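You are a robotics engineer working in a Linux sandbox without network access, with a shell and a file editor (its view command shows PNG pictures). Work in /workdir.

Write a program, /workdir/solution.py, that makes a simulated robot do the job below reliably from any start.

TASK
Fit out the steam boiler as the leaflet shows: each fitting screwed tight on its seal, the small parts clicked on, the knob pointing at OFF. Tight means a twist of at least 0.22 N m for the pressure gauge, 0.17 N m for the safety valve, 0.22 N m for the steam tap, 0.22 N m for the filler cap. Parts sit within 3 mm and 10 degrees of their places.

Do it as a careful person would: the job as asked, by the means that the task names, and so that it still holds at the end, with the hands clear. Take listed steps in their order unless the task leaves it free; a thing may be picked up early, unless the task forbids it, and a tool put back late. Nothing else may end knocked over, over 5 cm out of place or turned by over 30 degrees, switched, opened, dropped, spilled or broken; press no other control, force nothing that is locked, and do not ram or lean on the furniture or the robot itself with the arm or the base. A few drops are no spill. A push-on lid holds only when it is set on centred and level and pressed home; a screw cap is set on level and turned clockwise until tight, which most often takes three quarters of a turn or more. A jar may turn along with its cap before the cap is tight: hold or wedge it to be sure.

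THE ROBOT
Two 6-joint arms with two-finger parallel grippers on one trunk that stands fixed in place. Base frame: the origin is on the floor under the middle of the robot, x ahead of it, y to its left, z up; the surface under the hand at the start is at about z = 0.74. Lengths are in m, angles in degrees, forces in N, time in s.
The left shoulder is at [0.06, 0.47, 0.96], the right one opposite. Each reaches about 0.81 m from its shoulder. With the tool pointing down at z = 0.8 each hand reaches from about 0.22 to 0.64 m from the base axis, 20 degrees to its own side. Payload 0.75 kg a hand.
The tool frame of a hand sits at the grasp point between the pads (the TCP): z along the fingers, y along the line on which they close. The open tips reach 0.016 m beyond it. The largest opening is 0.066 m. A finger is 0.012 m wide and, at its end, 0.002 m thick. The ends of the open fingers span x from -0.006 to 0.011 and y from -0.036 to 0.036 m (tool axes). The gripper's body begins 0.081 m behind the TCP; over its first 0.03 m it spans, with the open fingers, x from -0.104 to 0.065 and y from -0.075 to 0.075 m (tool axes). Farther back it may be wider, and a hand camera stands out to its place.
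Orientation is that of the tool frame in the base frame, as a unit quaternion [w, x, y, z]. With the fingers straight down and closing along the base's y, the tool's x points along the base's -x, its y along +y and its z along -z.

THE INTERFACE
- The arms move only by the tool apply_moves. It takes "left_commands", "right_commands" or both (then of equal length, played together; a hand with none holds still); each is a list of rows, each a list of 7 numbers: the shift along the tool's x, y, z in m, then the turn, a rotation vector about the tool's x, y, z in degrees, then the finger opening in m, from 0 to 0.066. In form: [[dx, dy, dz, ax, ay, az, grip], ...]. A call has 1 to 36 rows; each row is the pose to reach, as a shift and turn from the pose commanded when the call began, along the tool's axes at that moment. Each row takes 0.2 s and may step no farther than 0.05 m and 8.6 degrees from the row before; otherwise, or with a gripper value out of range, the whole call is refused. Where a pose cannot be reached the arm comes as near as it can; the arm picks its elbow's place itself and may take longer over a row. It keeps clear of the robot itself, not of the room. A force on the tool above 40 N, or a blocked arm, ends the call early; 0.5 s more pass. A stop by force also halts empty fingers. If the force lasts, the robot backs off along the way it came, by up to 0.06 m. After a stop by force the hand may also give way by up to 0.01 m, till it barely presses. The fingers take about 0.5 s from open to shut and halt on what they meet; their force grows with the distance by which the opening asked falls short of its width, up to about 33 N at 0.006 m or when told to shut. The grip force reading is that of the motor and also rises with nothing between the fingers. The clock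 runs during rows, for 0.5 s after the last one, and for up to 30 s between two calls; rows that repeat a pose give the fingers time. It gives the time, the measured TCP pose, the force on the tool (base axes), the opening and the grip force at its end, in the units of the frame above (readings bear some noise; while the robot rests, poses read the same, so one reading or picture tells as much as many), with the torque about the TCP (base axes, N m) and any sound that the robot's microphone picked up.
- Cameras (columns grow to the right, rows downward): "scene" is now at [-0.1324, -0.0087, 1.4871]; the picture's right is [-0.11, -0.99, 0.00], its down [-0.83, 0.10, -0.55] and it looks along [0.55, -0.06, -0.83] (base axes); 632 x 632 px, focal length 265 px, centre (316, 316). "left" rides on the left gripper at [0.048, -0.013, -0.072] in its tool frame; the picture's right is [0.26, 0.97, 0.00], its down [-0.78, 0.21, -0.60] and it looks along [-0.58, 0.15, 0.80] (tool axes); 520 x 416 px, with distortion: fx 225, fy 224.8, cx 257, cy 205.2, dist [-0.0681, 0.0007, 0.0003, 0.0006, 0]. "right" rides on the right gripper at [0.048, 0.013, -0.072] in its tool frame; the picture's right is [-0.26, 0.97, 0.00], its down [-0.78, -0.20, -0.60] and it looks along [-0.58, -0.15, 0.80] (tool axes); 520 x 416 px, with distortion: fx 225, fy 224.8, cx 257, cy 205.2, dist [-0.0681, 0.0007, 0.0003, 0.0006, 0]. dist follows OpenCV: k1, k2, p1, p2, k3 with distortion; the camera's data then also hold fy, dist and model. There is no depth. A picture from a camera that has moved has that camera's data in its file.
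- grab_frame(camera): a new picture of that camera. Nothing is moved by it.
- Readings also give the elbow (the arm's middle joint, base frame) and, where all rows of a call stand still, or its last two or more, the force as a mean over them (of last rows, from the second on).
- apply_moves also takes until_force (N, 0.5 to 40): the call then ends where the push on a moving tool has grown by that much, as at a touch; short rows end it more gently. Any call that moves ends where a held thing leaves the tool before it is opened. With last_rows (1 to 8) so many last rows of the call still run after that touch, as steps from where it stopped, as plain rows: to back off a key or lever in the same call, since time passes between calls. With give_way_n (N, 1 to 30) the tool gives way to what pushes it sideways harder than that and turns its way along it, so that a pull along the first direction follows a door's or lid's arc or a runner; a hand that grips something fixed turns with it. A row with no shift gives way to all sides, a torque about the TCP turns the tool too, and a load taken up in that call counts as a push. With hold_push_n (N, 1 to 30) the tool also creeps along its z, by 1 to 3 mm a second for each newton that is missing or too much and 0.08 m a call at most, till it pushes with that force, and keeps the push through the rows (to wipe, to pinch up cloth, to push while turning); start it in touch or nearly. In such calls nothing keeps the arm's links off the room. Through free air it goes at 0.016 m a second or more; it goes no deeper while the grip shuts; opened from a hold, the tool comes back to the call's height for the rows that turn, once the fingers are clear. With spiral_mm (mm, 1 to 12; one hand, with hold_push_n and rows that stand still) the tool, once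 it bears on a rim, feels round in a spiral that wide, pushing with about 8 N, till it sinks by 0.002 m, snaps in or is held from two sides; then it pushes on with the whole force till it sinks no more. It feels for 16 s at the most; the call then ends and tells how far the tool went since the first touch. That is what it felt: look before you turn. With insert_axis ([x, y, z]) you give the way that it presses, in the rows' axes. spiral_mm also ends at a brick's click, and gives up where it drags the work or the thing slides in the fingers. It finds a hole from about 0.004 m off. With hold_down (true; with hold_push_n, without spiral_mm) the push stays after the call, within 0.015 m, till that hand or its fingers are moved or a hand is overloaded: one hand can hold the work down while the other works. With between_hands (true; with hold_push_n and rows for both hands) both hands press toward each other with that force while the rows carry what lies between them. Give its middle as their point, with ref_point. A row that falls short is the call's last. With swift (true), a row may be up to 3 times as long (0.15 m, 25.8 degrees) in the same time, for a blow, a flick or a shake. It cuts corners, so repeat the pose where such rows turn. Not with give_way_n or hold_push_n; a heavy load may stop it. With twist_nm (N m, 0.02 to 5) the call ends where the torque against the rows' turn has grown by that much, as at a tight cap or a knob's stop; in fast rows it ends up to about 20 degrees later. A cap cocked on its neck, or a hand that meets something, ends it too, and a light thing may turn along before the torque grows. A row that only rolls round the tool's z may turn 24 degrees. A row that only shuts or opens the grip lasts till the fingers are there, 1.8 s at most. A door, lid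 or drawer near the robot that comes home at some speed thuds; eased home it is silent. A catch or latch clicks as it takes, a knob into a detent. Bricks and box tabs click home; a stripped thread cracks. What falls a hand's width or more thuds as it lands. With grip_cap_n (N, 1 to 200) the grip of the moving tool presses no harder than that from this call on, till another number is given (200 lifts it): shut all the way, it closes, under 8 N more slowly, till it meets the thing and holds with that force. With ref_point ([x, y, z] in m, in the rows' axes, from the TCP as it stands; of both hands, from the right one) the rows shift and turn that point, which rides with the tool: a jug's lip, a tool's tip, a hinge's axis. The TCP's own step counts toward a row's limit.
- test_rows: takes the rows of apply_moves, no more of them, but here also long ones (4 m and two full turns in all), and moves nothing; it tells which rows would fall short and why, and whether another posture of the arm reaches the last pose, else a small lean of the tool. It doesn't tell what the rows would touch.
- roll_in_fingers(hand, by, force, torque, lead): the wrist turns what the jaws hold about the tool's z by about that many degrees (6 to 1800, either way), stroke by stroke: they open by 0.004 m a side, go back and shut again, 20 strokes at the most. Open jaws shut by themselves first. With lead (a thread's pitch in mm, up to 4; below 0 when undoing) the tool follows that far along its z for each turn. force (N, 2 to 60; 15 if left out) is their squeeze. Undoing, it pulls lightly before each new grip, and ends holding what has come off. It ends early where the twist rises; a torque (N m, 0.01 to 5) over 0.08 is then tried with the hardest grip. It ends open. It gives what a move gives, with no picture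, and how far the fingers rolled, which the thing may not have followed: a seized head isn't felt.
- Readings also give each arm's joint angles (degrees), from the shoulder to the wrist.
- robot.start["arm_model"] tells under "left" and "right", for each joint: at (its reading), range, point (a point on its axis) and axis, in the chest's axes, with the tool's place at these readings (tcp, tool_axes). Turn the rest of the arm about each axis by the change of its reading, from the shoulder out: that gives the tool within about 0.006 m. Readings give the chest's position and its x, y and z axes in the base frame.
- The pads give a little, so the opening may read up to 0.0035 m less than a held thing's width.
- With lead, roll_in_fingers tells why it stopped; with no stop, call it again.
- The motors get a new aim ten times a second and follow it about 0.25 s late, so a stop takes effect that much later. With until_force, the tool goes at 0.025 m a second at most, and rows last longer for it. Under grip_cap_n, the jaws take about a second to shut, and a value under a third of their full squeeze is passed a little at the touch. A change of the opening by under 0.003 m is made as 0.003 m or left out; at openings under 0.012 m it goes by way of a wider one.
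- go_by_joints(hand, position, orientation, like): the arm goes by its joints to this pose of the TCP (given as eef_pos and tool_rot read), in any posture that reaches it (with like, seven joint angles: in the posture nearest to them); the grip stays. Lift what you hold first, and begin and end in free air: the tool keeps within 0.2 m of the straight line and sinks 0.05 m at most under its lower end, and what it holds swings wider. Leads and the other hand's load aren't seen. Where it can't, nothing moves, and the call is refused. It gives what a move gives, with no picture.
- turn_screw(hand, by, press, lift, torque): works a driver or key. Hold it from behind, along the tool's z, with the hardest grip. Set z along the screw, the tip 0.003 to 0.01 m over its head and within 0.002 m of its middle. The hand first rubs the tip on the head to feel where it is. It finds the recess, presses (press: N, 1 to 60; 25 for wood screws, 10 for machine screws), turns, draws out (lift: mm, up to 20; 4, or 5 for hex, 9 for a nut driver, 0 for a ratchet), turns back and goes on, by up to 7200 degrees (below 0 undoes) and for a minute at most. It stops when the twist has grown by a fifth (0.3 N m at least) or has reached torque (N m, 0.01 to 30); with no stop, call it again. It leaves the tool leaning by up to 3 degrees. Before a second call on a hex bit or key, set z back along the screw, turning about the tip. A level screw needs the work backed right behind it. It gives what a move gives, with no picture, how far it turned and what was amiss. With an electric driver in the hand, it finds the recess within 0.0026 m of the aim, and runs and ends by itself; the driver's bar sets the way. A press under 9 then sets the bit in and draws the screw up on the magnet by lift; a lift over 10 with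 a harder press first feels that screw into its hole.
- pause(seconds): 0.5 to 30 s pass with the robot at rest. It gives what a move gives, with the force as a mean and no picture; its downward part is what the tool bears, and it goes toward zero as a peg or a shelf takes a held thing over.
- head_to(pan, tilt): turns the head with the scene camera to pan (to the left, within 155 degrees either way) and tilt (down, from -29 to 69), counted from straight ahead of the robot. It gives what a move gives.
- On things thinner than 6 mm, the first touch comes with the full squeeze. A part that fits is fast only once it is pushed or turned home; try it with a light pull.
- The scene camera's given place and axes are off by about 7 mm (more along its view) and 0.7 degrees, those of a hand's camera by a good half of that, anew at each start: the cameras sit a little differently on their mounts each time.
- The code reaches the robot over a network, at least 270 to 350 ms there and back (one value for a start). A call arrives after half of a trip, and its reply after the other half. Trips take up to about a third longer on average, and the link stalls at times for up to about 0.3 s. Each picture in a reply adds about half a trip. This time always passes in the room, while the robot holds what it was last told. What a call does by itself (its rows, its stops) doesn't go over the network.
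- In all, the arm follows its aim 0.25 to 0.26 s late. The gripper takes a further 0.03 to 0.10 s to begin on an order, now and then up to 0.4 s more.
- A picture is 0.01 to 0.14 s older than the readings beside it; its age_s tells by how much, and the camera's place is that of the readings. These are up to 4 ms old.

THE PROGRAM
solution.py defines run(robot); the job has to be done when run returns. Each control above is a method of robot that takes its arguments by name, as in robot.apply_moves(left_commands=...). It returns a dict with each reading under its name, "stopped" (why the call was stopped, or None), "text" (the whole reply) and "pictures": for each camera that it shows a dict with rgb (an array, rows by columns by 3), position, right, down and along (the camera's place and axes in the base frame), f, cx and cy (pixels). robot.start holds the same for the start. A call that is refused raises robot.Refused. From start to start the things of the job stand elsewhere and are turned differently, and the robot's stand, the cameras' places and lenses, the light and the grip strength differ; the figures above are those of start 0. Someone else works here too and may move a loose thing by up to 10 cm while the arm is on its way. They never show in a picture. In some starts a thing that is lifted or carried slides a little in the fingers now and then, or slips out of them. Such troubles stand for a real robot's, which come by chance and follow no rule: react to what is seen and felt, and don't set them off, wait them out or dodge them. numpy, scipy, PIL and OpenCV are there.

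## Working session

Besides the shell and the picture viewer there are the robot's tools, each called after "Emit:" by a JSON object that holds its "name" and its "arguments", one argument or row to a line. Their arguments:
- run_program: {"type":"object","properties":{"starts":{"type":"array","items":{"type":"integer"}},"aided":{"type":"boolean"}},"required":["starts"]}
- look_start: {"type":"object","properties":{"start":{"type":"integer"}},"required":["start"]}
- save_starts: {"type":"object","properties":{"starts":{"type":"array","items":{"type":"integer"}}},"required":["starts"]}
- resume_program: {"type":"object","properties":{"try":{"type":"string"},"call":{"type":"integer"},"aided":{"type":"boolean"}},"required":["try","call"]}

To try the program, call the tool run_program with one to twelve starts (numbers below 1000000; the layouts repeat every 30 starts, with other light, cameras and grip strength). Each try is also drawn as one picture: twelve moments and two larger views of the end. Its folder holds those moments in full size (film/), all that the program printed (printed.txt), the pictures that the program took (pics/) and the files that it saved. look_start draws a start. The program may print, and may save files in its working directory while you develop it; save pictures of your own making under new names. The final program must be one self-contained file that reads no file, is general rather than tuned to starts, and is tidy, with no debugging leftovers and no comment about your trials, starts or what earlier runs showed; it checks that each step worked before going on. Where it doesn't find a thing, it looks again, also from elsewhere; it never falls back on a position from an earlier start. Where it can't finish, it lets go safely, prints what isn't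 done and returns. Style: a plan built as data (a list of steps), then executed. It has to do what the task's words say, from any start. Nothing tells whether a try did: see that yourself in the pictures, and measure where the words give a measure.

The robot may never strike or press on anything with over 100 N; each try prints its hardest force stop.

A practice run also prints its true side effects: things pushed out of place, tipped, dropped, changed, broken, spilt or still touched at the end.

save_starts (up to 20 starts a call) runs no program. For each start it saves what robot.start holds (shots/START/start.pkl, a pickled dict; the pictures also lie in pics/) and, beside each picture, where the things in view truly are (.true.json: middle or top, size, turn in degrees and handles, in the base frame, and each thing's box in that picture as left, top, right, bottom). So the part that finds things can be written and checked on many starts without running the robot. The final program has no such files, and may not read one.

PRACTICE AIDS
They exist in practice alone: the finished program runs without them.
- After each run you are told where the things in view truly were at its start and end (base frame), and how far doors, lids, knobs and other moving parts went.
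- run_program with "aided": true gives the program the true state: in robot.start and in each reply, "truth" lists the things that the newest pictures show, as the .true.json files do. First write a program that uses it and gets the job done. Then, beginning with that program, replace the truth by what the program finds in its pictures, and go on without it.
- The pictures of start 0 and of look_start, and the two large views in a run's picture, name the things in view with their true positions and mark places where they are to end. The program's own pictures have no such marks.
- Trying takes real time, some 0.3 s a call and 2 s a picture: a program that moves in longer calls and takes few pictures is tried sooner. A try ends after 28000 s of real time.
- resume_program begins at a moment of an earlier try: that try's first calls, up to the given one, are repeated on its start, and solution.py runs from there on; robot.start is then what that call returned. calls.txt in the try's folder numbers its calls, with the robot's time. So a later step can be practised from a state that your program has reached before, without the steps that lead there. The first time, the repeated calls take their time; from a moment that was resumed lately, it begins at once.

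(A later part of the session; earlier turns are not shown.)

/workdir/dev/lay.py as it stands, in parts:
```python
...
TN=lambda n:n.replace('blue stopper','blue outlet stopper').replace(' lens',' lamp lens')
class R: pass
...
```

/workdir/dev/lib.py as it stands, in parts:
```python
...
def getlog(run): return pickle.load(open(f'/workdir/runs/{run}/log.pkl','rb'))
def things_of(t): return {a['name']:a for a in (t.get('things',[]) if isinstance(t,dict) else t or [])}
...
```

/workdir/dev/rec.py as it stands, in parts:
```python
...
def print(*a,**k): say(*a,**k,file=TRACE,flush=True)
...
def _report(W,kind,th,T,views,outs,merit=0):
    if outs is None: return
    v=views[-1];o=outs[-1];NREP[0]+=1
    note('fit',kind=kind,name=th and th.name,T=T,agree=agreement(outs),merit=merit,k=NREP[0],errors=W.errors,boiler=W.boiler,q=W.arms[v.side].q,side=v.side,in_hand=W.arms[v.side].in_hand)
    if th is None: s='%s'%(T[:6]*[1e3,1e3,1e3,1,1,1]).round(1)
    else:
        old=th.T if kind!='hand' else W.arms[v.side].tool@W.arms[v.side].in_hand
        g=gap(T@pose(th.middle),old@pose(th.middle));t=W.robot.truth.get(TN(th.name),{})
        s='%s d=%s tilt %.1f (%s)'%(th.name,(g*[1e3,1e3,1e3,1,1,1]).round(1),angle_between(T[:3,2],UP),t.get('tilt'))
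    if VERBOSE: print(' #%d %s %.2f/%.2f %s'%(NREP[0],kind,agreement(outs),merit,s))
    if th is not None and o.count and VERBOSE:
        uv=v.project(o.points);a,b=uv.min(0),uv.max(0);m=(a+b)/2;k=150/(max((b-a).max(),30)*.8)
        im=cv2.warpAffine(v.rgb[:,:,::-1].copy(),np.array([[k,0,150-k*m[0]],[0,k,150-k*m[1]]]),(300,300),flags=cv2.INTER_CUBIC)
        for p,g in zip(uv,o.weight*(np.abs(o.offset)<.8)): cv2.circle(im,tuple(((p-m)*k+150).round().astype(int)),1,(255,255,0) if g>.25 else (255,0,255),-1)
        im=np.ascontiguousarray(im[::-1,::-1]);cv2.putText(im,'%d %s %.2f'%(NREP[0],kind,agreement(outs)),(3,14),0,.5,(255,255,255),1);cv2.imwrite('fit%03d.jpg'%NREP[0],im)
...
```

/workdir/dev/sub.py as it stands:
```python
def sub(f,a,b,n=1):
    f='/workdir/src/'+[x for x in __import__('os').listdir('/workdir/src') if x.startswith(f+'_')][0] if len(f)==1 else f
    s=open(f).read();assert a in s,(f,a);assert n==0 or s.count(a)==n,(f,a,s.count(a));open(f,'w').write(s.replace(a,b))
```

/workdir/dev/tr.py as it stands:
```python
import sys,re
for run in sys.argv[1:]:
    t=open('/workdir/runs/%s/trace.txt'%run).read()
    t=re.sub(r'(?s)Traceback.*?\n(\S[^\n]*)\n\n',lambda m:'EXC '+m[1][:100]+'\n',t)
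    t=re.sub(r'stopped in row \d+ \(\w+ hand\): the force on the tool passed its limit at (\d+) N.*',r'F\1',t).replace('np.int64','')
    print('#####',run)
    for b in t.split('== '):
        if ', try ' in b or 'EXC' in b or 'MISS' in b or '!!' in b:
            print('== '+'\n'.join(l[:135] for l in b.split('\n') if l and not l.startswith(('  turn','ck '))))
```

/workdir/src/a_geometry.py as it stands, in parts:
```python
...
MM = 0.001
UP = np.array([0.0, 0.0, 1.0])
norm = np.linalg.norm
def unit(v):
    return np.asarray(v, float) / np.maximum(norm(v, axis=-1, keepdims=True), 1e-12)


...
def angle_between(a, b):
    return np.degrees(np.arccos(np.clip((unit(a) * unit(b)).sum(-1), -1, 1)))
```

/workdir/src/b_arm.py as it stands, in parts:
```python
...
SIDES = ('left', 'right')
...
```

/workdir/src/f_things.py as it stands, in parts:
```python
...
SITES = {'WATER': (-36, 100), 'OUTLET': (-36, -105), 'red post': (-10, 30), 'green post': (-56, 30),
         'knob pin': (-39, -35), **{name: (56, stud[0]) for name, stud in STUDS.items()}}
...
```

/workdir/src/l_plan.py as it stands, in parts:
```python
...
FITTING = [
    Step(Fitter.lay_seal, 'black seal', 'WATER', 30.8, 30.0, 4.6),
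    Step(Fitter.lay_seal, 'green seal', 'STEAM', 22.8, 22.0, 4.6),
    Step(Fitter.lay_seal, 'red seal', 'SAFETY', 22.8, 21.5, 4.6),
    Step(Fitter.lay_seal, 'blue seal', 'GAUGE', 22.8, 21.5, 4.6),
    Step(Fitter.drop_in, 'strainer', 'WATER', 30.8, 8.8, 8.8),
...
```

```bash
cd /workdir; python3 dev/tr.py 071_start78 071_start37 071_start69 071_start79 | cut -c1-150
```

```text
##### 071_start78
== ready pressure gauge t115 c49
  escape pressure gauge c49 t115 [ 650. -143.  763.] tilt 0 [0.646, -0.15, 0.762] y100.0 t0 n5 None
 plan safety valve c51 cost 2.6 right hold 2 final True tilts 48 48
  escape pressure gauge c65 t177 [ 650. -143.  763.] tilt 0 [0.646, -0.15, 0.762] y100.0 t0 n5 4.2 right rake way -60 h31
   shove c73 err [-1.4 -2.6 -2.3 -0.4  0.5 -0.4] q [  34.   55.   51.  -13.   44. -136.] F [-24. -16.   2.] w26.9
   shove c74 err [ 0.3  3.6  0.9  0.4 -0.2  0.4] q [  31.   55.   51.  -10.   43. -142.] F [23. 15. -6.] w23.8
  escape pressure gauge c76 t204 [ 666. -167.  763.] tilt 0 [0.66, -0.174, 0.762] y95.0 t0 n9 3.4 right rake way -30 h31
   shove c86 err [-2.  -1.5 -0.2 -0.4  0.6 -0. ] q [  31.   51.   58.  -13.   41. -136.] F [-23. -14.   1.] w23.8
   shove c87 err [-3.3  1.7 -0.  -0.2  0.2  0.4] q [  28.   56.   49.  -10.   44. -142.] F [-29. -15.   1.] w23.8
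  escape pressure gauge c89 t229 [ 696. -179.  763.] tilt 0 [0.691, -0.186, 0.762] y93.0 t0 n11 2.5 right rake way -15 h16
   shove c97 err [-3.8 -1.2 -3.5 -0.3  1.  -0. ] q [  13.   54.   72.   66.   35. -154.] F [-19.  -5.   6.] w23.8
   shove c98 err [ 1.1  2.1  1.1  0.3  0.  -0.1] q [  11.   61.   58.   58.   39. -146.] F [-26.  -4.   6.] w23.8
pressure gauge, try 1: the pressure gauge is nowhere to be seen
FAILED ready pressure gauge
== black seal t516 c188
 plan black seal c188 cost 1.2 left hold 0 final True tilts 22 22
black seal, try 1: the black seal is not seen in the hand
 plan black seal c222 cost 1.1 left hold 0 final True tilts 22 22
black seal, try 2: the black seal is not seen in the hand
 plan black seal c256 cost 1.1 left hold 0 final True tilts 22 22
black seal, try 3: the black seal is not seen in the hand
FAILED black seal
== green seal t743 c292
 plan green seal c292 cost 7.9 left hold 0 final False tilts 7 7
 plan green seal c318 cost 4.2 right hold 1 final True tilts 7 7
  touch c351 err [-0.4 -2.   0.4  0.5  0.   0.2] w 6.5 [0.544, -0.195, 0.863] y-174.0 t11 
  seat c354 [ 0.5  0.3 16.4] tilt 32.7 head 9 [0.541, -0.196, 0.859] y-174.0 t52
!! 377 F40
green seal, try 1: the right arm was stopped: F40
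  escape green seal c388 t882 [ 540. -187.  846.] tilt 8 [0.541, -0.206, 0.859] y-173.0 t90 n3 None
green seal, try 2: no hand can get at the green seal
green seal, try 3: the green seal is nowhere to be seen
FAILED green seal
END t1158 cpu 244 c468 ready pressure gauge FAILED; black seal FAILED; green seal FAILED
##### 071_start37
== ready safety valve t127 c51
  escape safety valve c51 t127 [325.  63. 751.] tilt 90 [0.326, 0.063, 0.753] y-97.0 t89 n12 2.1 left tips way -105 h10
EXC ValueError: matmul: Input operand 0 does not have enough dimensions (has 0, gufunc core with signatu
== ready red lens t168 c54
  escape red lens c54 t168 [600.  75. 748.] tilt 0 [0.601, 0.075, 0.748] y77.0 t0 n9 None
 plan steam tap c58 cost 8.1 right hold 0 final False tilts 20 23
 plan steam tap c83 cost 3.9 left hold 0 final False tilts 6 10
!! 111 ["left hand out of reach, approached as far as the arm can: row 1 (row 1: the arm can't ta
 plan steam tap c113 cost 0.9 left hold 1 final True tilts 46 48
red lens, try 1: the fingers missed the steam tap
  escape red lens c136 t321 [599.  74. 748.] tilt 0 [0.601, 0.075, 0.748] y77.0 t0 n9 None
 plan steam tap c139 cost 0.9 left hold 1 final True tilts 48 48
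  escape red lens c150 t351 [599.  74. 748.] tilt 0 [0.601, 0.075, 0.748] y77.0 t0 n9 4.5 left rake way 30 h11
   shove c156 err [ 0.3 -0.7 -0.1  0.1 -0.  -0.3] q [-34.  61.  43. -10.  54. 144.] F [12. -9.  1.] w27.3
   shove c157 err [ 0.3 -0.7  5.6 -0.5 -0.1  0. ] q [-31.  67.  30. -11.  61. 146.] F [-10.   4.   1.] w27.3
  escape red lens c159 t374 [619.  81. 748.] tilt 0 [0.62, 0.081, 0.748] y77.0 t0 n9 4.0 left rake way 30 h11
   shove c166 err [-2.2  0.6 -1.4  0.1  0.4  0. ] q [-34.  60.  44.  -2.  52. 123.] F [-16.  10.   3.] w27.3
   shove c167 err [ 1.7  0.3  0.7 -0.1 -0.3 -0.2] q [-31.  67.  30.  -3.  58. 127.] F [-30.  17.   1.] w27.3
  escape red lens c169 t396 [651.  88. 748.] tilt 0 [0.652, 0.088, 0.748] y75.0 t0 n10 2.8 left rake way 60 h11
   shove c178 err [-0.9  1.2 -3.5 -0.   0.2  0.3] q [ -28.   66.   39.  -32.   46. -127.] F [10. -6.  2.] w27.3
   shove c179 err [-0.6 -1.5  2.2  0.1  0.1  0.1] q [ -25.   66.   36.  -33.   49. -125.] F [-30.  13.   3.] w27.3
 plan red lens c195 cost 3.0 left hold 0 final True tilts 37 38
== green seal t599 c296
 plan green seal c296 cost 1.4 left hold 0 final True tilts 30 30
green seal, try 1: the green seal is not seen in the hand
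!! 321 F40
green seal, try 2: the left arm was stopped: F40
 plan green seal c340 cost 1.4 left hold 0 final True tilts 30 30
  touch c368 err [-0.7  0.  -3.9 -0.2 -0.  -0.3] w 25.7 [0.495, 0.005, 0.863] y-151.0 t3 
  seat c371 [ 0.1  0.5 19.6] tilt 23.0 head 20 [0.495, 0.006, 0.861] y-150.0 t4
  push c399 n10 f24 left 0.7 click 0 l lean 30 [-0.5  0.6] 0
  seat c402 [ 0.6 -0.7  3.2] tilt 0.9 head 20 [0.496, 0.004, 0.847] y-150.0 t0
== blue seal t768 c402
 plan blue seal c402 cost 0.0 left hold 0 final True tilts 0 0
  touch c428 err [ 2.3 -1.   2.1 -0.4 -0.3  0.2] w 22.9 [0.497, 0.204, 0.867] y-179.0 t4 
  seat c431 [ 2.4 -1.2 13.5] tilt 25.6 head 8 [0.497, 0.202, 0.86] y-165.0 t55
  push c454 n1 f3 left -2.8 click 0 l lean 0 [1.3 1.4] 90
blue seal, try 1: the blue seal is not seen on its site
blue seal, try 2: the blue seal is nowhere to be seen
FAILED blue seal
END t1105 cpu 154 c538 EXC; ready safety valve FAILED; ready red lens +1; green seal +2; blue seal FAILED
##### 071_start69
== black seal t128 c50
 plan black seal c50 cost 0.7 left hold 0 final True tilts 7 8
  touch c98 err [-0.1 -0.4 -4.2  0.1 -0.  -0.1] w 49.3 [0.453, 0.156, 0.872] y180.0 t1 
  seat c101 [-0.1 -0.4 23.4] tilt 19.2 head 5 [0.452, 0.155, 0.866] y-179.0 t19
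!! 130 F40
  push c131 n7 f18 left 0.9 click 0 l lean 1 [ 2.  -2.2] 0
  seat c134 [-0.6  0.2  3.4] tilt 1.9 head 6 [0.452, 0.155, 0.847] y-179.0 t0
== filler cap t732 c464
 plan filler cap c464 cost 2.1 right hold 0 final False tilts 7 7
 plan filler cap c490 cost 0.0 left hold 0 final True tilts 7 7
EXC ValueError: matmul: Input operand 0 does not have enough dimensions (has 0, gufunc core with signatu
== safety valve t794 c494
 plan safety valve c494 cost 3.2 right hold 0 final True tilts 37 52
safety valve, try 1: something is in the way of the right hand
 plan safety valve c549 cost 2.8 right hold 0 final True tilts 37 52
  touch c579 err [-0.3  1.2 10.   0.3 -0.1  0.2] w 23.5 [0.545, 0.056, 0.897] y-149.0 t0 
  rub n1 0.5,0.3,-3.0
  in c585 err [ 0.6 -0.2 -0.7  0.  -0.1 -0.1] w 23.8 [0.545, 0.055, 0.886] y-147.0 t0 
  strokes c602 left 75 lean 38
END t1262 cpu 57 c711 EXC; filler cap FAILED; safety valve +1
##### 071_start79
== green seal t277 c138
 plan green seal c138 cost 3.9 left hold 0 final True tilts 30 30
green seal, try 1: the green seal is not seen in the hand
 plan green seal c171 cost 3.9 left hold 0 final True tilts 30 30
  touch c201 err [ 0.3 -0.7  0.5 -0.4 -0.1  0. ] w 25.8 [0.495, -0.046, 0.868] y-5.0 t2 
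  seat c204 [ 0.3 -0.3 18.2] tilt 2.6 head 166 [0.495, -0.045, 0.862] y-5.0 t10
  push c234 n9 f18 left -0.3 click 0 r lean 23 [-0.7 -1.3] 0
  seat c237 [ 0.  -0.3  3.9] tilt 0.8 head 165 [0.495, -0.046, 0.847] y-4.0 t0
== strainer t617 c366
 plan strainer c366 cost 0.1 left hold 0 final True tilts 0 0
EXC ValueError: matmul: Input operand 0 does not have enough dimensions (has 0, gufunc core with signatu
== safety valve t626 c369
 plan safety valve c369 cost 5.5 right hold 0 final False tilts 21 16
 plan safety valve c396 cost 2.0 right hold 0 final True tilts 46 45
  touch c427 err [ 1.7  0.9  9.8  0.1 -0.3  0.1] w 23.8 [0.496, 0.056, 0.896] y-149.0 t0 
  rub n1 0.8,1.2,-3.7
  in c432 err [-0.3  0.6  0.2 -0.2 -0.3  0.4] w 23.8 [0.495, 0.055, 0.886] y-149.0 t0 
  strokes c450 left 90 lean 30
END t944 cpu 66 c511 green seal +1; EXC; strainer FAILED
```

```bash
cd /workdir; grep -h -A40 Traceback runs/071_start79/trace.txt | grep -E 'File|Error' | cut -c1-120 | tail -8; cat dev/trk.py dev/cs.py dev/mf.py
```

```text
  File "solution.py", line 2033, in drop_in
  File "solution.py", line 1966, in insert
  File "solution.py", line 1951, in fetch
  File "solution.py", line 1787, in bring
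  File "solution.py", line 1726, in take
  File "solution.py", line 1716, in confirm
  File "solution.py", line 2261, in _report
ValueError: matmul: Input operand 0 does not have enough dimensions (has 0, gufunc core with signature (n?,k),(k,m?)->(n
"""trk.py RUN NAME: true track of a thing by call"""
exec(open('/workdir/dev/lib.py').read())
L=getlog(sys.argv[1]);c=int(os.environ.get('BASE',0));last=None;lo,hi=(map(int,sys.argv[3:5]) if len(sys.argv)>3 else (0,9999))
for n,k,o in L:
    c+=not n.startswith('note') and n!='start'
    for nm,a in things_of(o.get('truth')).items():
        if sys.argv[2] in nm:
            s=(a['centre'],a['tilt'],a['yaw'])
            if s!=last and lo<=c<=hi: print(c,n,nm,s,'L',o.get('left_eef_pos'),'R',o.get('right_eef_pos'))
            last=s
from lib import *
run=sys.argv[1]
LOG=getlog(run);calls=[(n,k,o) for n,k,o in LOG if not n.startswith('note') and n!='start']
for rng in sys.argv[2:]:
    a,b=map(int,(rng+'-'+rng).split('-')[:2])
    for i in range(a,b+1):
        n,k,o=calls[i-1]
        if n=='grab_frame': print(i,'pic',k['camera']);continue
        s='left' if 'left_commands' in k or k.get('hand')=='left' else 'right';rows=k.get(s+'_commands',[[0]*7])
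        w,x,y,z=o[s+'_tool_rot'];T=pose(o[s+'_eef_pos'],Rotation.from_quat([x,y,z,w]).as_matrix())
        print(i,n[:2],s[0],len(rows),'p',(T[:3,3]*1e3).round(),'q',solve(s,T).round(),'F',np.round(o[s+'_contact_force']),'w%.1f/%.1f g%.0f'%(o[s+'_gripper_width']*1e3,rows[-1][6]*1e3,o[s+'_grasp_force']),(o['stopped'] or '')[8:70])
"""mf.py RUN:CALL[:kind] ... -> the last fit at or before each call, drawn"""
import subprocess,sys,os
src=open('/workdir/dev/fits.py').read().split("if __name__")[0];exec(src)
ims=[];cache={}
for a in sys.argv[1:]:
    run,c=a.split(':')[:2];run=run if '_' in run else os.environ.get('R','069')+'_start'+run
    if run not in cache: cache={run:load_run(run,os.environ.get('CK','survey'))}
    W,L,P,calls=cache[run];base=int(os.environ.get('BASE',0))
    i,f=[(i,f) for i,(n,f,o) in enumerate(L) if n=='note:fit' and f['name'] and calls[i]+base<=int(c)][-1]
    p=[p for p in P if p[0]<i][-1];th=W.things[f['name']];t=p[4].get(TN(f['name']),{})
    print(len(ims),a,'c%d'%(calls[i]+base),f['kind'],f['name'],'%.2f/%.2f'%(f['agree'],f['merit']),(apply(f['T'],th.shape.centre)*1e3).round(),'t%.0f'%angle_between(f['T'][:3,2],UP),'|',t.get('centre'),t.get('tilt'))
    W.adopt(f['errors'],W.doubt);v=view_at(W,p);o=Outline(v,th.shape,inverse(W.camera(v))@f['T'],W.hand_bodies(v),2)
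    uv=v.project(apply(inverse(W.camera(v))@f['T'],th.shape.corners));lo,hi=uv.min(0),uv.max(0);m=(lo+hi)/2;k=125/(max((hi-lo).max(),30)*.9)
    im=cv2.warpAffine(v.rgb[:,:,::-1].copy(),np.array([[k,0,125-k*m[0]],[0,k,125-k*m[1]]]),(250,250),flags=cv2.INTER_CUBIC)
    if o.count:
        for q,g in zip(v.project(o.points),o.weight*(np.abs(o.offset)<.8)): cv2.circle(im,tuple(((q-m)*k+125).round().astype(int)),1,(255,255,0) if g>.25 else (255,0,255),-1)
    im=np.ascontiguousarray(im[::-1,::-1]);cv2.putText(im,'%d %s %.2f'%(len(ims),f['kind'],f['merit']),(3,14),0,.5,(255,255,255),1);ims.append(im)
sheet(ims,min(4,len(ims)),'/tmp/m.png')
```

```bash
cd /workdir/dev; python3 - <<'E'
from sub import sub
sub('/workdir/dev/rec.py','if outs is None: return','if outs is None or T is None: return')
E
python3 trk.py 071_start71 'black seal' 149 248 | cut -c1-110; python3 cs.py 071_start71 155-168; python3 trk.py 071_start78 'black seal' 188 290 | cut -c1-110; python3 cs.py 071_start78 194-205
```

```text
161 apply_moves black seal ([0.427, 0.245, 0.77], 7, -70.0) L [0.4257, 0.2507, 0.7806] R [0.3036, -0.4051, 1.0
162 go_by_joints black seal ([0.427, 0.245, 0.769], 7, -70.0) L [0.426, 0.2511, 0.7807] R [0.3036, -0.4051, 1.
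163 apply_moves black seal ([0.427, 0.244, 0.764], 0, -70.0) L [0.4259, 0.2498, 0.7908] R [0.3036, -0.4051, 1.
193 apply_moves black seal ([0.427, 0.244, 0.765], 4, -70.0) L [0.4256, 0.2502, 0.7677] R [0.3036, -0.405, 1.0
194 apply_moves black seal ([0.425, 0.244, 0.771], 12, -70.0) L [0.4239, 0.2501, 0.7798] R [0.3036, -0.405, 1.
195 go_by_joints black seal ([0.425, 0.244, 0.772], 14, -71.0) L [0.4242, 0.2503, 0.7798] R [0.3036, -0.405, 1
196 apply_moves black seal ([0.424, 0.245, 0.767], 9, -71.0) L [0.4217, 0.2506, 0.7918] R [0.3036, -0.405, 1.0
228 apply_moves black seal ([0.425, 0.244, 0.767], 8, -70.0) L [0.4235, 0.2492, 0.7692] R [0.3036, -0.4051, 1.
229 apply_moves black seal ([0.425, 0.243, 0.768], 10, -70.0) L [0.4237, 0.2494, 0.7692] R [0.3036, -0.4051, 1
230 apply_moves black seal ([0.422, 0.245, 0.771], 19, -72.0) L [0.4215, 0.2505, 0.782] R [0.3036, -0.4051, 1.
231 go_by_joints black seal ([0.419, 0.248, 0.764], 30, -72.0) L [0.4218, 0.2508, 0.782] R [0.3036, -0.4051, 1
155 ap l 3 p [424. 248. 775.] q [-37.  30. 107.  20.  40. 106.] F [-4.  1.  5.] w63.0/63.3 g0 
156 ap l 1 p [424. 250. 771.] q [-37.  31. 107.  20.  39. 106.] F [-7.  3.  6.] w63.0/63.3 g0 
157 ap l 1 p [425. 250. 768.] q [-37.  31. 107.  20.  39. 106.] F [-5.  2.  4.] w63.0/63.3 g0 
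158 ap l 1 p [426. 249. 768.] q [-37.  31. 107.  21.  38. 106.] F [-4.  4.  4.] w63.0/63.3 g0 
159 ap l 2 p [428. 250. 768.] q [-37.  31. 107.  21.  38. 105.] F [-1.  2.  5.] w52.9/53.3 g0 
160 ap l 2 p [427. 250. 768.] q [-37.  31. 107.  21.  38. 105.] F [-4.  2.  3.] w51.0/49.3 g7 
161 ap l 17 p [426. 251. 781.] q [-37.  30. 107.  20.  41. 107.] F [ 1. -0.  1.] w50.2/49.3 g4 in row 9 (left hand): the held thing left the tool; the comman
162 go l 1 p [426. 251. 781.] q [-37.  30. 107.  20.  41. 107.] F [ 6. -4. -1.] w50.0/0.0 g4 
163 ap l 8 p [426. 250. 791.] q [-37.  28. 107.  19.  42. 108.] F [-0. -0. -0.] w48.9/49.3 g0 in row 4 (left hand): the held thing left the tool; the comman
164 go l 1 p [426. 250. 791.] q [-37.  28. 107.  19.  42. 108.] F [ 4. -4. -1.] w48.9/0.0 g0 
165 ap l 4 p [427. 249. 807.] q [-37.  26. 106.  18.  44. 109.] F [ -1.   2. -10.] w48.9/49.3 g0 
166 pic left
167 ap l 1 p [428. 249. 808.] q [-37.  26. 106.  18.  44. 109.] F [ 5. -2. -2.] w48.9/49.3 g0 
168 ap l 10 p [425. 249. 846.] q [-37.  22. 104.  16.  50. 112.] F [-1.  1. -9.] w48.9/49.3 g0 
200 apply_moves black seal ([0.584, 0.194, 0.764], 0, -88.0) L [0.5781, 0.1881, 0.7668] R [0.2934, -0.4237, 1.
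202 apply_moves black seal ([0.58, 0.197, 0.764], 0, -88.0) L [0.5753, 0.1889, 0.8045] R [0.2933, -0.4238, 1.0
233 apply_moves black seal ([0.581, 0.196, 0.764], 0, -88.0) L [0.5787, 0.2001, 0.7675] R [0.2935, -0.424, 1.0
234 apply_moves black seal ([0.578, 0.196, 0.764], 0, -87.0) L [0.5757, 0.2018, 0.7807] R [0.2935, -0.424, 1.0
236 apply_moves black seal ([0.579, 0.196, 0.764], 0, -87.0) L [0.5779, 0.2008, 0.8027] R [0.2935, -0.424, 1.0
269 apply_moves black seal ([0.579, 0.196, 0.764], 1, -87.0) L [0.5768, 0.1995, 0.7674] R [0.2936, -0.4239, 1.
270 apply_moves black seal ([0.578, 0.196, 0.769], 4, -85.0) L [0.5757, 0.2006, 0.7804] R [0.2936, -0.4239, 1.
271 go_by_joints black seal ([0.577, 0.196, 0.768], 4, -85.0) L [0.575, 0.2006, 0.7805] R [0.2936, -0.4239, 1.
272 apply_moves black seal ([0.578, 0.196, 0.764], 0, -85.0) L [0.575, 0.2005, 0.7886] R [0.2936, -0.4239, 1.0
194 ap l 1 p [576. 189. 770.] q [-34.  51.  68.  23.  47. 115.] F [-3.  3.  6.] w62.9/63.3 g0 
195 ap l 1 p [575. 190. 767.] q [-34.  51.  68.  24.  47. 114.] F [-12.   9.   7.] w62.9/63.3 g0 
196 ap l 1 p [575. 190. 767.] q [-34.  51.  68.  23.  47. 114.] F [-16.  11.   4.] w62.9/63.3 g0 
197 ap l 1 p [577. 188. 767.] q [-34.  52.  68.  24.  47. 114.] F [-14.  11.   5.] w62.9/63.3 g0 
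198 ap l 1 p [577. 188. 767.] q [-34.  52.  68.  23.  47. 115.] F [-2.  2.  4.] w62.9/63.3 g0 
199 ap l 1 p [577. 187. 767.] q [-34.  52.  68.  23.  47. 115.] F [ 8. -7.  6.] w63.2/63.3 g0 
200 ap l 2 p [578. 188. 767.] q [-34.  52.  68.  24.  46. 114.] F [ 12. -10.   7.] w53.7/53.3 g2 
201 ap l 2 p [578. 188. 767.] q [-34.  52.  68.  24.  46. 114.] F [ 4. -4.  5.] w50.0/49.3 g1 
202 ap l 20 p [575. 189. 804.] q [-34.  47.  68.  22.  50. 117.] F [ 5. -4. -8.] w49.3/49.3 g0 
203 pic left
204 ap l 2 p [576. 189. 805.] q [-34.  47.  68.  22.  51. 117.] F [ 6. -6. -1.] w49.3/49.3 g0 
205 ap l 11 p [575. 189. 843.] q [-34.  44.  67.  20.  55. 119.] F [ 0. -0. -9.] w49.3/49.3 g0 
```

```bash
cd /workdir; for v in 1 2 3 4; do echo v$v; grep -h -A9 '^def seal' dev/src_v$v/f_*.py; grep -h "seal('black" dev/src_v$v/f_*.py; done; ls runs | tr '\n' ' ' | cut -c1-2500; for e in 20 21 22 23a 23 24 25 26; do echo "--- e$e"; cat dev/e$e.py | cut -c1-220 | head -24; done
```

```text
v1
def seal(name, colour, inner, outer):
    return Thing(name, colour, ring(colour, inner, outer, 4), [post(outer, 0, 4)], hold=(2, outer, 0),
                 squeeze=20, reversible=True)


def lens(name, colour, radius):
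    return Thing(name, colour, [drum(colour, radius, 0, 17, 0.8)], [post(radius, 0, 17)], (0, 90, 180),
                 hold=(11, radius, 0))


        seal('black seal', BLACK, 19.8, 25.8), seal('green seal', GREEN, 9.05, 15.05),
v2
def seal(name, colour, inner, outer, cradle=None):
    """A firm ring is pinched from outside. A soft one is cradled off its peg, and else taken by its wall."""
    chord = np.sqrt(inner ** 2 - HALF_TIP ** 2)
    holds = [Hold(-1.5, 2 * outer, most_lean=60), Hold(0.6, 2 * outer, most_lean=55)] if cradle is None else \
        [Hold(-10.5, cradle, 12, most_lean=30, loose=True),
         Hold(0.6, outer - chord, aside=(outer + chord) / 2, most_lean=55)]
    return Thing(name, colour, ring(colour, inner, outer, 4), [post(outer, 0, 4)], holds=holds, squeeze=20)


def lens(name, colour, radius):
        seal('black seal', BLACK, 19.8, 25.8, 49.3), seal('green seal', GREEN, 9.05, 15.05, 27.3),
v3
def seal(name, colour, inner, outer, cradle=None):
    """A firm ring is pinched from outside. A soft one is cradled off its peg, and else taken by its wall."""
    chord = np.sqrt(inner ** 2 - HALF_TIP ** 2)
    holds = [Hold(0.4, 2 * outer, most_lean=55)] if cradle is None else \
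        [Hold(-10.5, cradle, 12, most_lean=30, loose=True),
         Hold(0.6, outer - chord, aside=(outer + chord) / 2, most_lean=55)]
    return Thing(name, colour, ring(colour, inner, outer, 4), [post(outer, 0, 4)], holds=holds, squeeze=20)


def lens(name, colour, radius):
        seal('black seal', BLACK, 19.8, 25.8, 49.3), seal('green seal', GREEN, 9.05, 15.05, 27.3),
v4
def seal(name, colour, inner, outer, cradle=None):
    """A small ring is pinched lightly. A big one is cradled off its peg, and else taken by its wall."""
    chord = np.sqrt(inner ** 2 - HALF_TIP ** 2)
    holds = [Hold(0.2, 2 * outer - 2.2, most_lean=55, loose=True)] if cradle is None else \
        [Hold(-10.5, cradle, 12, most_lean=30, loose=True),
         Hold(0.6, outer - chord, aside=(outer + chord) / 2, most_lean=55)]
    return Thing(name, colour, ring(colour, inner, outer, 4), [post(outer, 0, 4)], holds=holds, squeeze=20)


def lens(name, colour, radius):
        seal('black seal', BLACK, 19.8, 25.8, 49.3), seal('green seal', GREEN, 9.05, 15.05, 27.3),
002_start1 004_start0 005_start0 006_start0 007_start0 008_start0 009_start0 009_start1 009_start2 009_start3 010_start0 010_start1 011_start0 012_start0 012_start1 012_start10 012_start11 012_start2 012_start3 012_start4 012_start5 012_start6 012_start7 012_start8 012_start9 013_start0 014_start0 015_start0 016_start0 017_start0 018_start0 019_start0 020_start0 021_start0 022_start0 023_start0 024_start0 025_start0 026_start0 027_start0 028_start0 029_start0 030_start0 031_start0 032_start0 033_start0 034_start0 035_start0 036_start0 037_start0 038_start0 039_start0 040_start0 041_start0 042_start1 042_start2 042_start3 042_start6 043_start0 044_start0 045_start0 046_start0 047_start0 048_start1 049_start1 050_start1 051_start1 052_start1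 053_start1 054_start1 055_start1 056_start1 057_start1 058_start1 059_start1 060_start1 061_start1 062_start1 063_start0 063_start2 063_start8 064_start0 065_start0 066_start0 067_start0 067_start3 067_start5 067_start6 067_start8 068_start30 068_start33 068_start34 068_start36 068_start37 068_start38 069_start33 069_start36 069_start37 069_start38 069_start42 069_start43 070_start60 070_start61 070_start62 070_start64 070_start65 070_start69 070_start70 070_start71 070_start74 070_start76 070_start78 070_start79 071_start37 071_start60 071_start61 071_start64 071_start65 071_start69 071_start70 071_start71 071_start74 071_start76 071_start78 071_start79 
--- e20
def line(W,arm,n,tag,z0):
    t=W.robot.truth[TN(n)];tq=np.array(arm.reply[arm.side+'_ft_torque'])
    print(' ',tag,t['centre'][2],t['yaw'],t['tilt'],'p',((arm.tool[:3,3]-z0)*1e3).round(1),'roll %.1f w %.1f'%(arm.read[5],arm.width*1e3),arm.force.round(0),'Tz %.2f Tt %.2f lead %.1f'%(tq[2],tq@arm.tool[:3,2],(arm.aim-a
def main(robot):
    W=fresh(robot,'061_start1:turn2');n='filler cap';th=W.things[n];site='WATER';arm=held(W)
    T0=arm.tool;c=apply(T0,PINCH);z0=T0[:3,3]
    W.set_grip(arm,0,15)
    ok=swing(W,arm,n,T0,c,0,-280,-.0012,pr=False,pace=.6,twist_nm=.3);line(W,arm,n,ok,z0)
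    print(arm.reply['text'][:1500])
    r=robot.pause(seconds=1);arm.take_reading(r);line(W,arm,n,'pause',z0)
    for k in range(8):
        A=arm.tool_at(arm.aim)
        arm.command([arm.aim+np.eye(6)[5]*.7],pace=.5);line(W,arm,n,k,z0)
    W.set_grip(arm,0,200);line(W,arm,n,'hard',z0)
    for k in range(8):
        arm.command([arm.aim+np.eye(6)[5]*1.5],pace=.5);line(W,arm,n,k,z0)
--- e21
def main(robot):
    W=fresh(robot);simple(W,['black seal','green seal','red seal','blue seal'])
--- e22
def main(robot):
    W=fresh(robot,'063_start0:survey');L,R=W.arms['left'],W.arms['right']
    for a in (L,R): W.travel(a,W.rest_posture(a.side),None)
    z=np.array([0,-.8,-.6]);x=np.array([0,.6,-.8]);T=pose([.40,.07,1.12],np.c_[x,np.cross(z,x),z]);q=L.joints_for(T);print(q,slack(q))
    ims=[]
    for k,roll in enumerate((0,90,-90)):
        T2=pose([.40,-.08,1.02])@rot('z',roll)@rot('y',180);q2=R.joints_for(T2);print(q2,slack(q2))
        if slack(q2)<0: continue
        R.jump(q2)
        if k==0: L.jump(q)
        v=W.look(L);B=inverse(W.camera(v))@R.tool
        pickle.dump((v.rgb,v.focal,v.middle,v.distortion,B),open('grip%d.pkl'%k,'wb'))
--- e23a
def pinch_push(W,name):
    step=[s for s in PLAN if s.part==name][0];thing=W.things[name]
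    arm,rest=W.bring(thing,step.site,step.seat+2,step.spins)
    W.set_grip(arm,0)
    target=W.line_up(arm,step.site,rest,step.entry*MM);point=arm.in_hand[:3,3]
    W.report_peck(arm,step,(0,0),target);save(W,'over_'+name[:3])
    arm.sink(target,point);W.report_peck(arm,step,(0,0),target)
    for force in (6,10,14,18,22,26,29,32,34):
        left=-arm.error(target,point)[2]
        went=arm.bear(above(target,left-.002),point,force)
        W.report_press(arm,thing,force,target,point)
        if not went or norm(arm.force)>35 or left<-.002: break
    arm.relax();W.let_go(arm);print(tr(W,name));W.report_seat(thing,step,W.inspect(arm,thing,step.site))
def main(robot):
    global VERBOSE;VERBOSE=False
    W=fresh(robot,CK+':survey')
    for n in ('red seal','blue seal'):
        try: pinch_push(W,n)
        except Trouble as e: print('TROUBLE',e);return
CK='063_start0'
--- e23
def pinch_push(W,name):
    step=[s for s in PLAN if s.part==name][0];thing=W.things[name]
    arm,rest=W.bring(thing,step.site,step.seat+2,step.spins)
    W.set_grip(arm,0)
    target=W.line_up(arm,step.site,rest,step.entry*MM);point=arm.in_hand[:3,3]
    W.report_peck(arm,step,(0,0),target);save(W,'over_'+name[:3])
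    arm.sink(target,point);W.report_peck(arm,step,(0,0),target)
    for force in (6,10,14,18,22,26,29,32,34):
        left=-arm.error(target,point)[2]
        went=arm.bear(above(target,left-.002),point,force)
        W.report_press(arm,thing,force,target,point)
        if not went or norm(arm.force)>35 or left<-.002: break
    arm.relax();W.let_go(arm);print(tr(W,name));W.report_seat(thing,step,W.inspect(arm,thing,step.site))
def main(robot):
    global VERBOSE;VERBOSE=False
    W=fresh(robot,CK+':survey')
    for n in ('red seal','blue seal'):
        try: pinch_push(W,n)
        except Trouble as e: print('TROUBLE',e);return
--- e24
def main(robot):
    global VERBOSE;VERBOSE=False
    W=fresh(robot,'065_start0:over_red');arm=held(W);thing=arm.held;step=[s for s in PLAN if s.part==thing.name][0];point=arm.in_hand[:3,3]
    seen=W.boiler_seen(W.look(arm),step.site);target=seen@unspun(on_boiler(step.site,step.seat),inverse(seen)@arm.tool@arm.in_hand)@inverse(arm.in_hand)
    out=unit((target[:3,3]-SHOULDER[arm.side])*[1,1,0]);K=np.array([120,200,400,58,200,20.])
    print('corner',apply(inverse(seen)@target,[TIP+[4.9e-3,0,0],TIP-[4.9e-3,0,0]])[:,2]*1e3)
    for force in (0,3,6,9,12,15,18,21,24,27):
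        left=-arm.error(target,point)[2];q0=arm.q
        q=arm.joints_for(above(target,left-.002));sag,fr=servo_model(q)
        lead=np.degrees(np.degrees(jacobian(arm.side,arm.q,point)[:3]).T@(-UP*force)/K);lead[1]+=.85*fr[1]
        went=arm.command([q-arm.offset-sag+lead],pace=.1)
        e=-arm.error(target,point)
        print(force,'rad %.1f z %.1f'%(e[:3]@out*1e3,e[2]*1e3),e[3:].round(1),'d',(arm.q-q0)[[1,2,4]],arm.force.round(0),tr(W,thing.name),sounds(arm))
        if not went or left<-.002: break
--- e25
def main(robot):
    global VERBOSE,TRIES;VERBOSE=False;TRIES=3
    s=which(robot);W=fresh(robot)
    simple(W,{0:NAMES[:5],8:NAMES[:5],3:NAMES[4:7],5:NAMES[10:],6:['steam tap','pressure gauge','red handwheel']}[s])
--- e26
def curve(W,name,holds):
    step=[s for s in PLAN if s.part==name][0];th=W.things[name];CUR[0]=name
    def action(W,th,step):
        arm,_=W.insert(th,step);W.let_go(arm);W.report_seat(th,step,W.inspect(arm,th,step.site));save(W,'on_'+name.split()[1])
        start=th.T
        place=lambda:unspun(W.boiler@on_boiler(step.site,step.seat+(step.rest-step.seat)*max(0,1-th.turned/1080)),start)
        g,stroke=W.best_stroke(th,holds[0]);arm=g.arm;W.report_stroke(g,stroke);seen=W.surround(g,place(),step.site)
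        while th.turned<1000:
            n=min(stroke,1005-th.turned);W.set_grip(arm,0);a=W.swing(g,seen@place(),0,n,.0015,pace=.6,twist_nm=.2);W.report_turn(arm,th,a,1);th.turned+=a
            if not arm.in_step: arm.relax()
            W.set_grip(arm,holds[0].opening(.004))
            if arm.in_step: W.swing(g,seen@place(),a,0,pace=.9);print('      err',(arm.error(seen@place()@g.tool,g.point)[:3]*1e3).round(1))
            else: W.rise(arm);seen=W.surround(g,place(),step.site)
        W.rise(arm);save(W,'near_'+name.split()[1])
        for hold in holds:
            g,stroke=W.best_stroke(th,hold);arm=g.arm;W.report_stroke(g,stroke);miss=0
            for tw in ([.06,.06,.1,.14,.18,.22,.26,.3,.35,.4,.5] if hold is holds[0] else [.3,.4,.5,.6]):
                seen=W.surround(g,place(),step.site);W.set_grip(arm,0)
                a=W.swing(g,seen@place(),0,min(stroke,60 if tw<.07 or hold is not holds[0] else 36),0,pace=.15,twist_nm=tw);print('  tw',tw,'fired' if 'torque' in arm.stop else arm.stop[-30:],end='');W.report_turn(arm,th
                miss+='torque' not in arm.stop and tw>.07
                arm.relax();W.set_grip(arm,hold.opening(.004));W.rise(arm)
                if miss>2: break
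        W.set_grip(arm,WIDE);W.report_seat(th,step,W.inspect(arm,th,step.site))
    print('==',name)
```

```bash
cd /workdir/dev; cat > t78.py <<'E'
from lib import *
for run in sorted(os.listdir('/workdir/runs')):
    if not os.path.exists(f'/workdir/runs/{run}/log.pkl') or run>'069': continue
    try: L=getlog(run)
    except Exception: continue
    tru={};lastg={};out=[]
    for n,k,o in L:
        if n.startswith('note'): continue
        tru.update(things_of(o.get('truth')))
        if n!='apply_moves': continue
        for s in SIDES:
            if s+'_commands' not in k: continue
            g=k[s+'_commands'][-1][6];p=np.array(o[s+'_eef_pos']);old=lastg.get(s,.066);lastg[s]=g
            if g>=old-.0005: continue
            for nm,a in tru.items():
                if nm.endswith('seal') and norm(np.array(a['centre'])[:2]-p[:2])<.018 and -.004<p[2]-a['centre'][2]<.022 and a['centre'][2]<.8 and o[s+'_grasp_force']>3:
                    out.append('%s@%.0f %.1f>%.1f g%.0f c%s'%(nm[:3],a['centre'][2]*1e3,g*1e3,o[s+'_gripper_width']*1e3,o[s+'_grasp_force'],k.get('grip_cap_n','')))
    if out: print(run,' | '.join(out)[:330])
E
python3 t78.py
```

```text
013_start0 bla@764 0.0>51.1 g4 c4
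017_start0 bla@764 0.0>50.8 g8 c10
018_start0 bla@764 0.0>50.8 g10 c12 | red@764 0.0>26.2 g10 c12
019_start0 red@765 0.0>25.2 g18 c20
028_start0 gre@764 0.0>27.3 g18 c20 | blu@764 0.0>22.0 g19 c20 | bla@764 0.0>49.7 g18 c20
032_start0 bla@764 48.3>50.0 g7 c200 | gre@764 27.9>29.4 g9 c200
033_start0 bla@764 0.0>48.3 g4 c2
034_start0 bla@764 44.0>50.4 g4 c2
035_start0 bla@764 45.0>50.0 g3 c2
036_start0 bla@764 0.0>50.0 g7 c8 | gre@764 0.0>29.4 g7 c8
039_start0 bla@764 45.3>49.7 g20 c200
041_start0 bla@764 46.0>48.3 g4 c2 | gre@764 25.3>27.6 g7 c6 | gre@764 25.3>27.6 g5 c6 | gre@764 25.3>26.9 g9 c6 | gre@764 25.3>27.6 g6 c6 | gre@764 25.3>26.6 g6 c6
042_start1 gre@764 25.3>27.6 g7 c5 | gre@764 25.3>29.0 g5 c5 | bla@764 46.0>50.7 g4 c2 | bla@764 46.0>50.7 g4 c2 | bla@764 46.0>50.2 g4 c2 | bla@764 46.0>49.8 g4 c2 | bla@764 46.0>49.7 g4 c2
042_start2 gre@764 25.3>26.4 g6 c5 | bla@764 46.0>49.6 g3 c2 | bla@764 46.0>49.6 g3 c2 | bla@764 46.0>49.6 g4 c2 | bla@764 46.0>49.6 g3 c2 | bla@764 46.0>49.6 g3 c2
042_start3 gre@764 25.3>27.9 g7 c5 | gre@764 25.3>27.3 g7 c5
042_start6 gre@764 25.3>27.6 g7 c5 | gre@764 25.3>28.2 g6 c5 | gre@764 25.3>26.4 g6 c5 | gre@764 25.3>27.9 g6 c5 | bla@764 46.0>48.6 g4 c2
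063_start0 red@764 0.0>24.8 g18 c20 | blu@765 0.0>22.7 g19 c20
063_start2 bla@765 49.3>49.3 g27 c200 | gre@742 0.0>6.7 g25 c20 | red@764 0.0>25.5 g18 c20 | blu@764 0.0>21.2 g17 c20
063_start8 red@764 0.0>25.2 g16 c20 | blu@764 0.0>21.6 g16 c20
065_start0 red@764 0.0>24.1 g18 c20 | blu@764 0.0>22.7 g19 c20
067_start0 bla@764 48.7>49.3 g3 c200 | gre@742 0.0>6.6 g27 c20 | red@764 0.0>24.8 g18 c20 | blu@765 0.0>21.7 g19 c20 | blu@742 0.0>15.0 g19 c20 | blu@742 0.0>15.4 g18 c20
067_start8 gre@742 0.0>6.0 g23 c20 | red@764 0.0>24.6 g16 c20 | blu@764 0.0>21.0 g16 c20
```

```bash
cd /workdir/dev; cat > t79.py <<'E'
from lib import *
for run in sys.argv[1:]:
    L=getlog(run);tru={};lastg={};on=None;out=[]
    for n,k,o in L:
        if n.startswith('note'): continue
        tru.update(things_of(o.get('truth')))
        if n!='apply_moves' or 'left_commands' not in k: continue
        s='left';g=k[s+'_commands'][-1][6];p=np.array(o[s+'_eef_pos']);old=lastg.get(s,.066);lastg[s]=g
        if g<old-.0005:
            for nm,a in tru.items():
                if nm.endswith('seal') and norm(np.array(a['centre'])[:2]-p[:2])<.018 and -.004<p[2]-a['centre'][2]<.022 and a['centre'][2]<.8 and o[s+'_grasp_force']>3: on=nm;cnt=0;out.append('\n %s cmd %.0f cap %s:'%(nm,g*1e3,k.get('grip_cap_n')))
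        if on:
            a=tru[on];out.append('[z%.0f w%.1f g%.0f |%.0f t%d]'%(p[2]*1e3,o[s+'_gripper_width']*1e3,o[s+'_grasp_force'],a['centre'][2]*1e3,a['tilt']));cnt+=1
            if cnt>4 or g>old+.002: on=None
    print(run,''.join(out)[:900])
E
python3 t79.py 013_start0 017_start0 018_start0 028_start0 032_start0 036_start0 039_start0 042_start3 067_start0
```

```text
013_start0 
 black seal cmd 0 cap 4:[z777 w51.1 g4 |764 t0][z816 w26.6 g0 |764 t29]
017_start0 
 black seal cmd 0 cap 10:[z776 w50.8 g8 |764 t0][z798 w26.6 g0 |764 t0]
018_start0 
 black seal cmd 0 cap 12:[z775 w50.8 g10 |764 t0][z777 w50.8 g10 |766 t1][z783 w40.6 g10 |788 t69][z805 w26.2 g0 |765 t30][z816 w40.9 g0 |765 t30]
 red seal cmd 0 cap 12:[z775 w26.2 g10 |764 t0][z778 w26.2 g9 |767 t1][z782 w26.2 g10 |771 t0][z786 w26.2 g9 |775 t0][z794 w26.2 g10 |783 t1]
028_start0 
 green seal cmd 0 cap 20:[z776 w27.3 g18 |764 t0][z815 w13.6 g17 |798 t0][z926 w13.6 g18 |908 t9][z899 w13.6 g18 |882 t9][z890 w13.6 g18 |873 t9]
 blue seal cmd 0 cap 20:[z774 w22.0 g19 |764 t1][z813 w22.0 g19 |803 t1][z916 w22.0 g19 |906 t2][z890 w22.0 g19 |880 t2][z885 w22.0 g19 |875 t1]
 black seal cmd 0 cap 20:[z773 w49.7 g18 |764 t0][z791 w18.9 g0 |770 t0]
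032_start0 
 black seal cmd 48 cap 200:[z774 w50.0 g7 |764 t0][z788 w48.3 g1 |771 t0][z814 w44.1 g0 |764 t0][z792 w44.1 g0 |764 t0][z782 w44.1 g0 |764 t0]
 green seal cmd 28 cap 200:[z773 w29.4 g9 |764 t0][z787 w27.6 g0 |764 t0]
036_start0 
 black seal cmd 0 cap 8:[z773 w50.0 g7 |764 t0][z832 w30.4 g0 |764 t29][z831 w65.5 g0 |764 t29]
 green seal cmd 0 cap 8:[z773 w29.4 g7 |764 t1][z829 w10.5 g0 |763 t60][z831 w65.8 g0 |763 t59]
039_start0 
 black seal cmd 45 cap 200:[z773 w49.7 g20 |764 t0][z773 w49.7 g20 |764 t0][z777 w49.7 g20 |768 t0][z781 w45.8 g1 |769 t4][z781 w49.0 g18 |769 t4]
042_start3 
 green seal cmd 25 cap 5:[z766 w27.9 g7 |764 t0][z778 w26.4 g0 |770 t8][z783 w23.6 g1 |775 t10][z783 w41.8 g0 |764 t0]
 green seal cmd 25 cap 5:[z766 w27.3 g7 |764 t1][z775 w25.4 g0 |772 t5][z784 w25.4 g1 |781 t5][z785 w25.4 g1 |782 t4][z786 w25.4 g0 |783 t3]
067_start0 
 black seal cmd 49 cap 200:[z768 w49.3 g3 |764 t0][z780 w48.6 g0 |775 t0][z807 w48.6 g1 |802 t0][z914 w48.6 g1 |909 t1][z907 w48.6 g0 |901 t2]
 red seal cmd 0 cap 20:[z776 w24.8 g18 |764 t2][z816 w24.8 g18 |804 t2][z913 w24.8 g19 |896 t1][z912 w24.8 g18 |896 t1][z903 w24.8 g18 |886 t1]
 blue seal cmd 0 cap 20:[z773 w21.7 g19 |765 t3][z814 w21.7 g19 |805 t3][z905 w21.7 g19 |896 t4][z905 w21.7 g19 |896 t4][z942 w21.7 g19 |933 t3]
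 blue seal cmd 0 cap 20:[z757 w15.0 g19 |742 t1][z757 w22.7 g0 |742 t0]
 blue seal cmd 0 cap 20:[z757 w15.4 g18 |742 t0][z757 w23.4 g0 |742 t0]
```

```bash
cd /workdir/dev; cat > t80.py <<'E'
from lib import *
from lay import TN
num=lambda s:np.array([float(x) for x in re.findall(r'-?\d+\.?\d*',s)])
rows=[]
for run in sorted(glob.glob('/workdir/runs/0[67][891]_*')):
    if not os.path.exists(run+'/trace.txt'): continue
    t=open(run+'/trace.txt').read();L=getlog(os.path.basename(run));calls=[(n,k,o) for n,k,o in L if not n.startswith('note') and n!='start']
    tru={}
    for n,k,o in calls: tru.update(things_of(o.get('truth')))
    SITE={s.part:s.site for s in FITTING}
    est=[np.array(tru[TN(n)]['centre'][:2])-np.array(SITES[SITE[n]])*MM for n in SITE if TN(n) in tru and n!='steam tap' and tru[TN(n)]['tilt']<2 and tru[TN(n)]['centre'][2]>.84]
    if not est: continue
    b=np.median(est,0);b=np.array([round((b[0]-.039)/.05)*.05+.0389,round((b[1]-.005)/.05)*.05+.005])
    for blk in t.split('== ')[1:]:
        name=blk.split(' t')[0] if not blk.startswith('steam') else 'steam tap'
        if name not in SITE: continue
        for m in re.finditer(r'(touch|peck\S*) c(\d+) err (\[.*?\]) w (\S+) (\[.*?\]) y\S+ t(\d+)[^\n]*\n([^\n]*)',blk):
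            c=int(m[2]);e=num(m[3]);p=num(m[5]);n,k,o=calls[c-1];s='left' if 'left_commands' in k else 'right'
            w,x,y,z=o[s+'_tool_rot'];R=Rotation.from_quat([x,y,z,w]).as_matrix();ay=unit(R[:2,1]);ax=np.array([-ay[1],ay[0]]);ax*=np.sign(ax@R[:2,0])
            d=(p[:2]-b-np.array(SITES[SITE[name]])*MM)*1e3
            rows.append((name,os.path.basename(run)[2:].replace('_start',':'),s[0],'lean%2.0f'%angle_between(R[:,2],-UP),'true',np.round([d@ax,d@ay],1),'vis',np.round([(d-e[:2])@ax,(d-e[:2])@ay],1),'z',e[2],'t'+m[6],'->',m[7].split()[-1] if 'seat' in m[7] else ''))
for r in sorted(rows,key=lambda r:r[0]): print(*r)
E
python3 t80.py
```

```text
black seal 1:37 l lean 1 true [-0.1 -1. ] vis [-0.3 -0.9] z -5.2 t1 -> t1
black seal 1:60 l lean 2 true [ 1.  -0.9] vis [ 0.4 -0.6] z -5.5 t0 -> t19
black seal 1:61 l lean 4 true [-0.1 -1.5] vis [-0.4 -1.3] z -3.6 t1 -> t17
black seal 1:64 l lean16 true [-0.  -0.1] vis [ 0.6 -0.1] z -3.6 t0 -> t1
black seal 1:65 l lean 5 true [-0.1  0. ] vis [ 0.4 -0.1] z -4.0 t0 -> t0
black seal 1:69 l lean 4 true [1.  0.1] vis [1.4 0.1] z -4.2 t1 -> t19
black seal 1:70 l lean 1 true [-1.1 -1. ] vis [-0.  -0.7] z -4.3 t1 -> t1
black seal 1:76 l lean 3 true [-0.1 -1. ] vis [-0.4 -0.2] z -5.4 t0 -> t0
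black seal 1:79 l lean 3 true [-0.1 -1. ] vis [ 0.7 -0.6] z -3.9 t6 -> t6
blue seal 1:37 l lean 4 true [ 0.9 -2.2] vis [0.  0.2] z 2.1 t4 -> t55
blue seal 1:61 l lean14 true [-0.3  0.8] vis [0.2 0.2] z -1.4 t2 -> t2
blue seal 1:65 l lean 7 true [1.  0.3] vis [ 0.6 -0.2] z -2.5 t1 -> t1
blue seal 1:69 l lean16 true [0.9 0.4] vis [-1.   0.3] z -4.2 t17 -> t17
blue seal 1:74 l lean 3 true [ 0.1 -0. ] vis [-0.2 -0.3] z -4.2 t3 -> t3
blue seal 1:76 l lean19 true [ 0.6 -0.9] vis [-0.  -0.7] z -1.6 t4 -> t4
blue seal 1:79 l lean10 true [1.1 1. ] vis [0.3 0.1] z -0.6 t1 -> t7
filler cap 1:61 l lean 2 true [ 0.2 -1.1] vis [-0.8 -0.5] z 17.8 t2 -> 
filler cap 1:70 r lean44 true [ 1.  -0.2] vis [-0.2 -0.6] z 16.4 t2 -> 
filler cap 1:76 l lean18 true [2.  0.7] vis [-0.1 -0.3] z 19.1 t1 -> 
green seal 1:37 l lean29 true [ 0.1 -0. ] vis [ 0.7 -0.3] z -3.9 t3 -> t4
green seal 1:60 r lean13 true [0.4 0.8] vis [ 0.3 -1.6] z -0.2 t10 -> t0
green seal 1:65 l lean31 true [-0.5 -0.9] vis [ 0.1 -0.6] z -4.7 t5 -> t0
green seal 1:69 r lean32 true [ 1.3 -0. ] vis [ 1.4 -1.6] z -0.6 t10 -> t11
green seal 1:70 l lean31 true [-0.5 -0.9] vis [-1.5 -0.3] z -4.2 t11 -> t0
green seal 1:74 l lean31 true [-0.5 -0.9] vis [-0.1 -0.5] z -4.0 t7 -> t0
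green seal 1:79 l lean30 true [0.5 0.9] vis [-0.   0.4] z 0.5 t2 -> t10
red seal 1:61 l lean26 true [ 1.4 -0.6] vis [ 0.1 -0.4] z -1.1 t3 -> t6
red seal 1:65 l lean24 true [0.8 0.6] vis [0.7 0.4] z -1.4 t1 -> t1
red seal 1:69 l lean30 true [0.9 0.5] vis [-0.1 -0.3] z -1.1 t1 -> t1
red seal 1:70 l lean22 true [-0.1  0.1] vis [ 0.6 -0.3] z 2.5 t1 -> t1
red seal 1:74 l lean17 true [ 0.1 -0. ] vis [-1.6 -0.2] z -4.0 t2 -> t2
red seal 1:76 l lean32 true [ 0.6 -0.9] vis [-0.1 -0.4] z -1.4 t1 -> t1
red seal 1:79 l lean10 true [1.3 0. ] vis [1.1 0.5] z -10.6 t12 -> t12
safety valve 1:69 r lean54 true [-0.6  0.8] vis [-0.2 -0.4] z 10.0 t0 -> 
safety valve 1:79 r lean45 true [ 1.5 -0.3] vis [-0.5 -0.4] z 9.8 t0 -> 
steam tap 1:74 r lean52 true [ 1.2 -4.9] vis [ 0.6 -5. ] z 9.7 t3 -> 
steam tap 1:74 r lean54 true [ 2.  -3.6] vis [ 0.6 -3.9] z 7.9 t3 -> 
```

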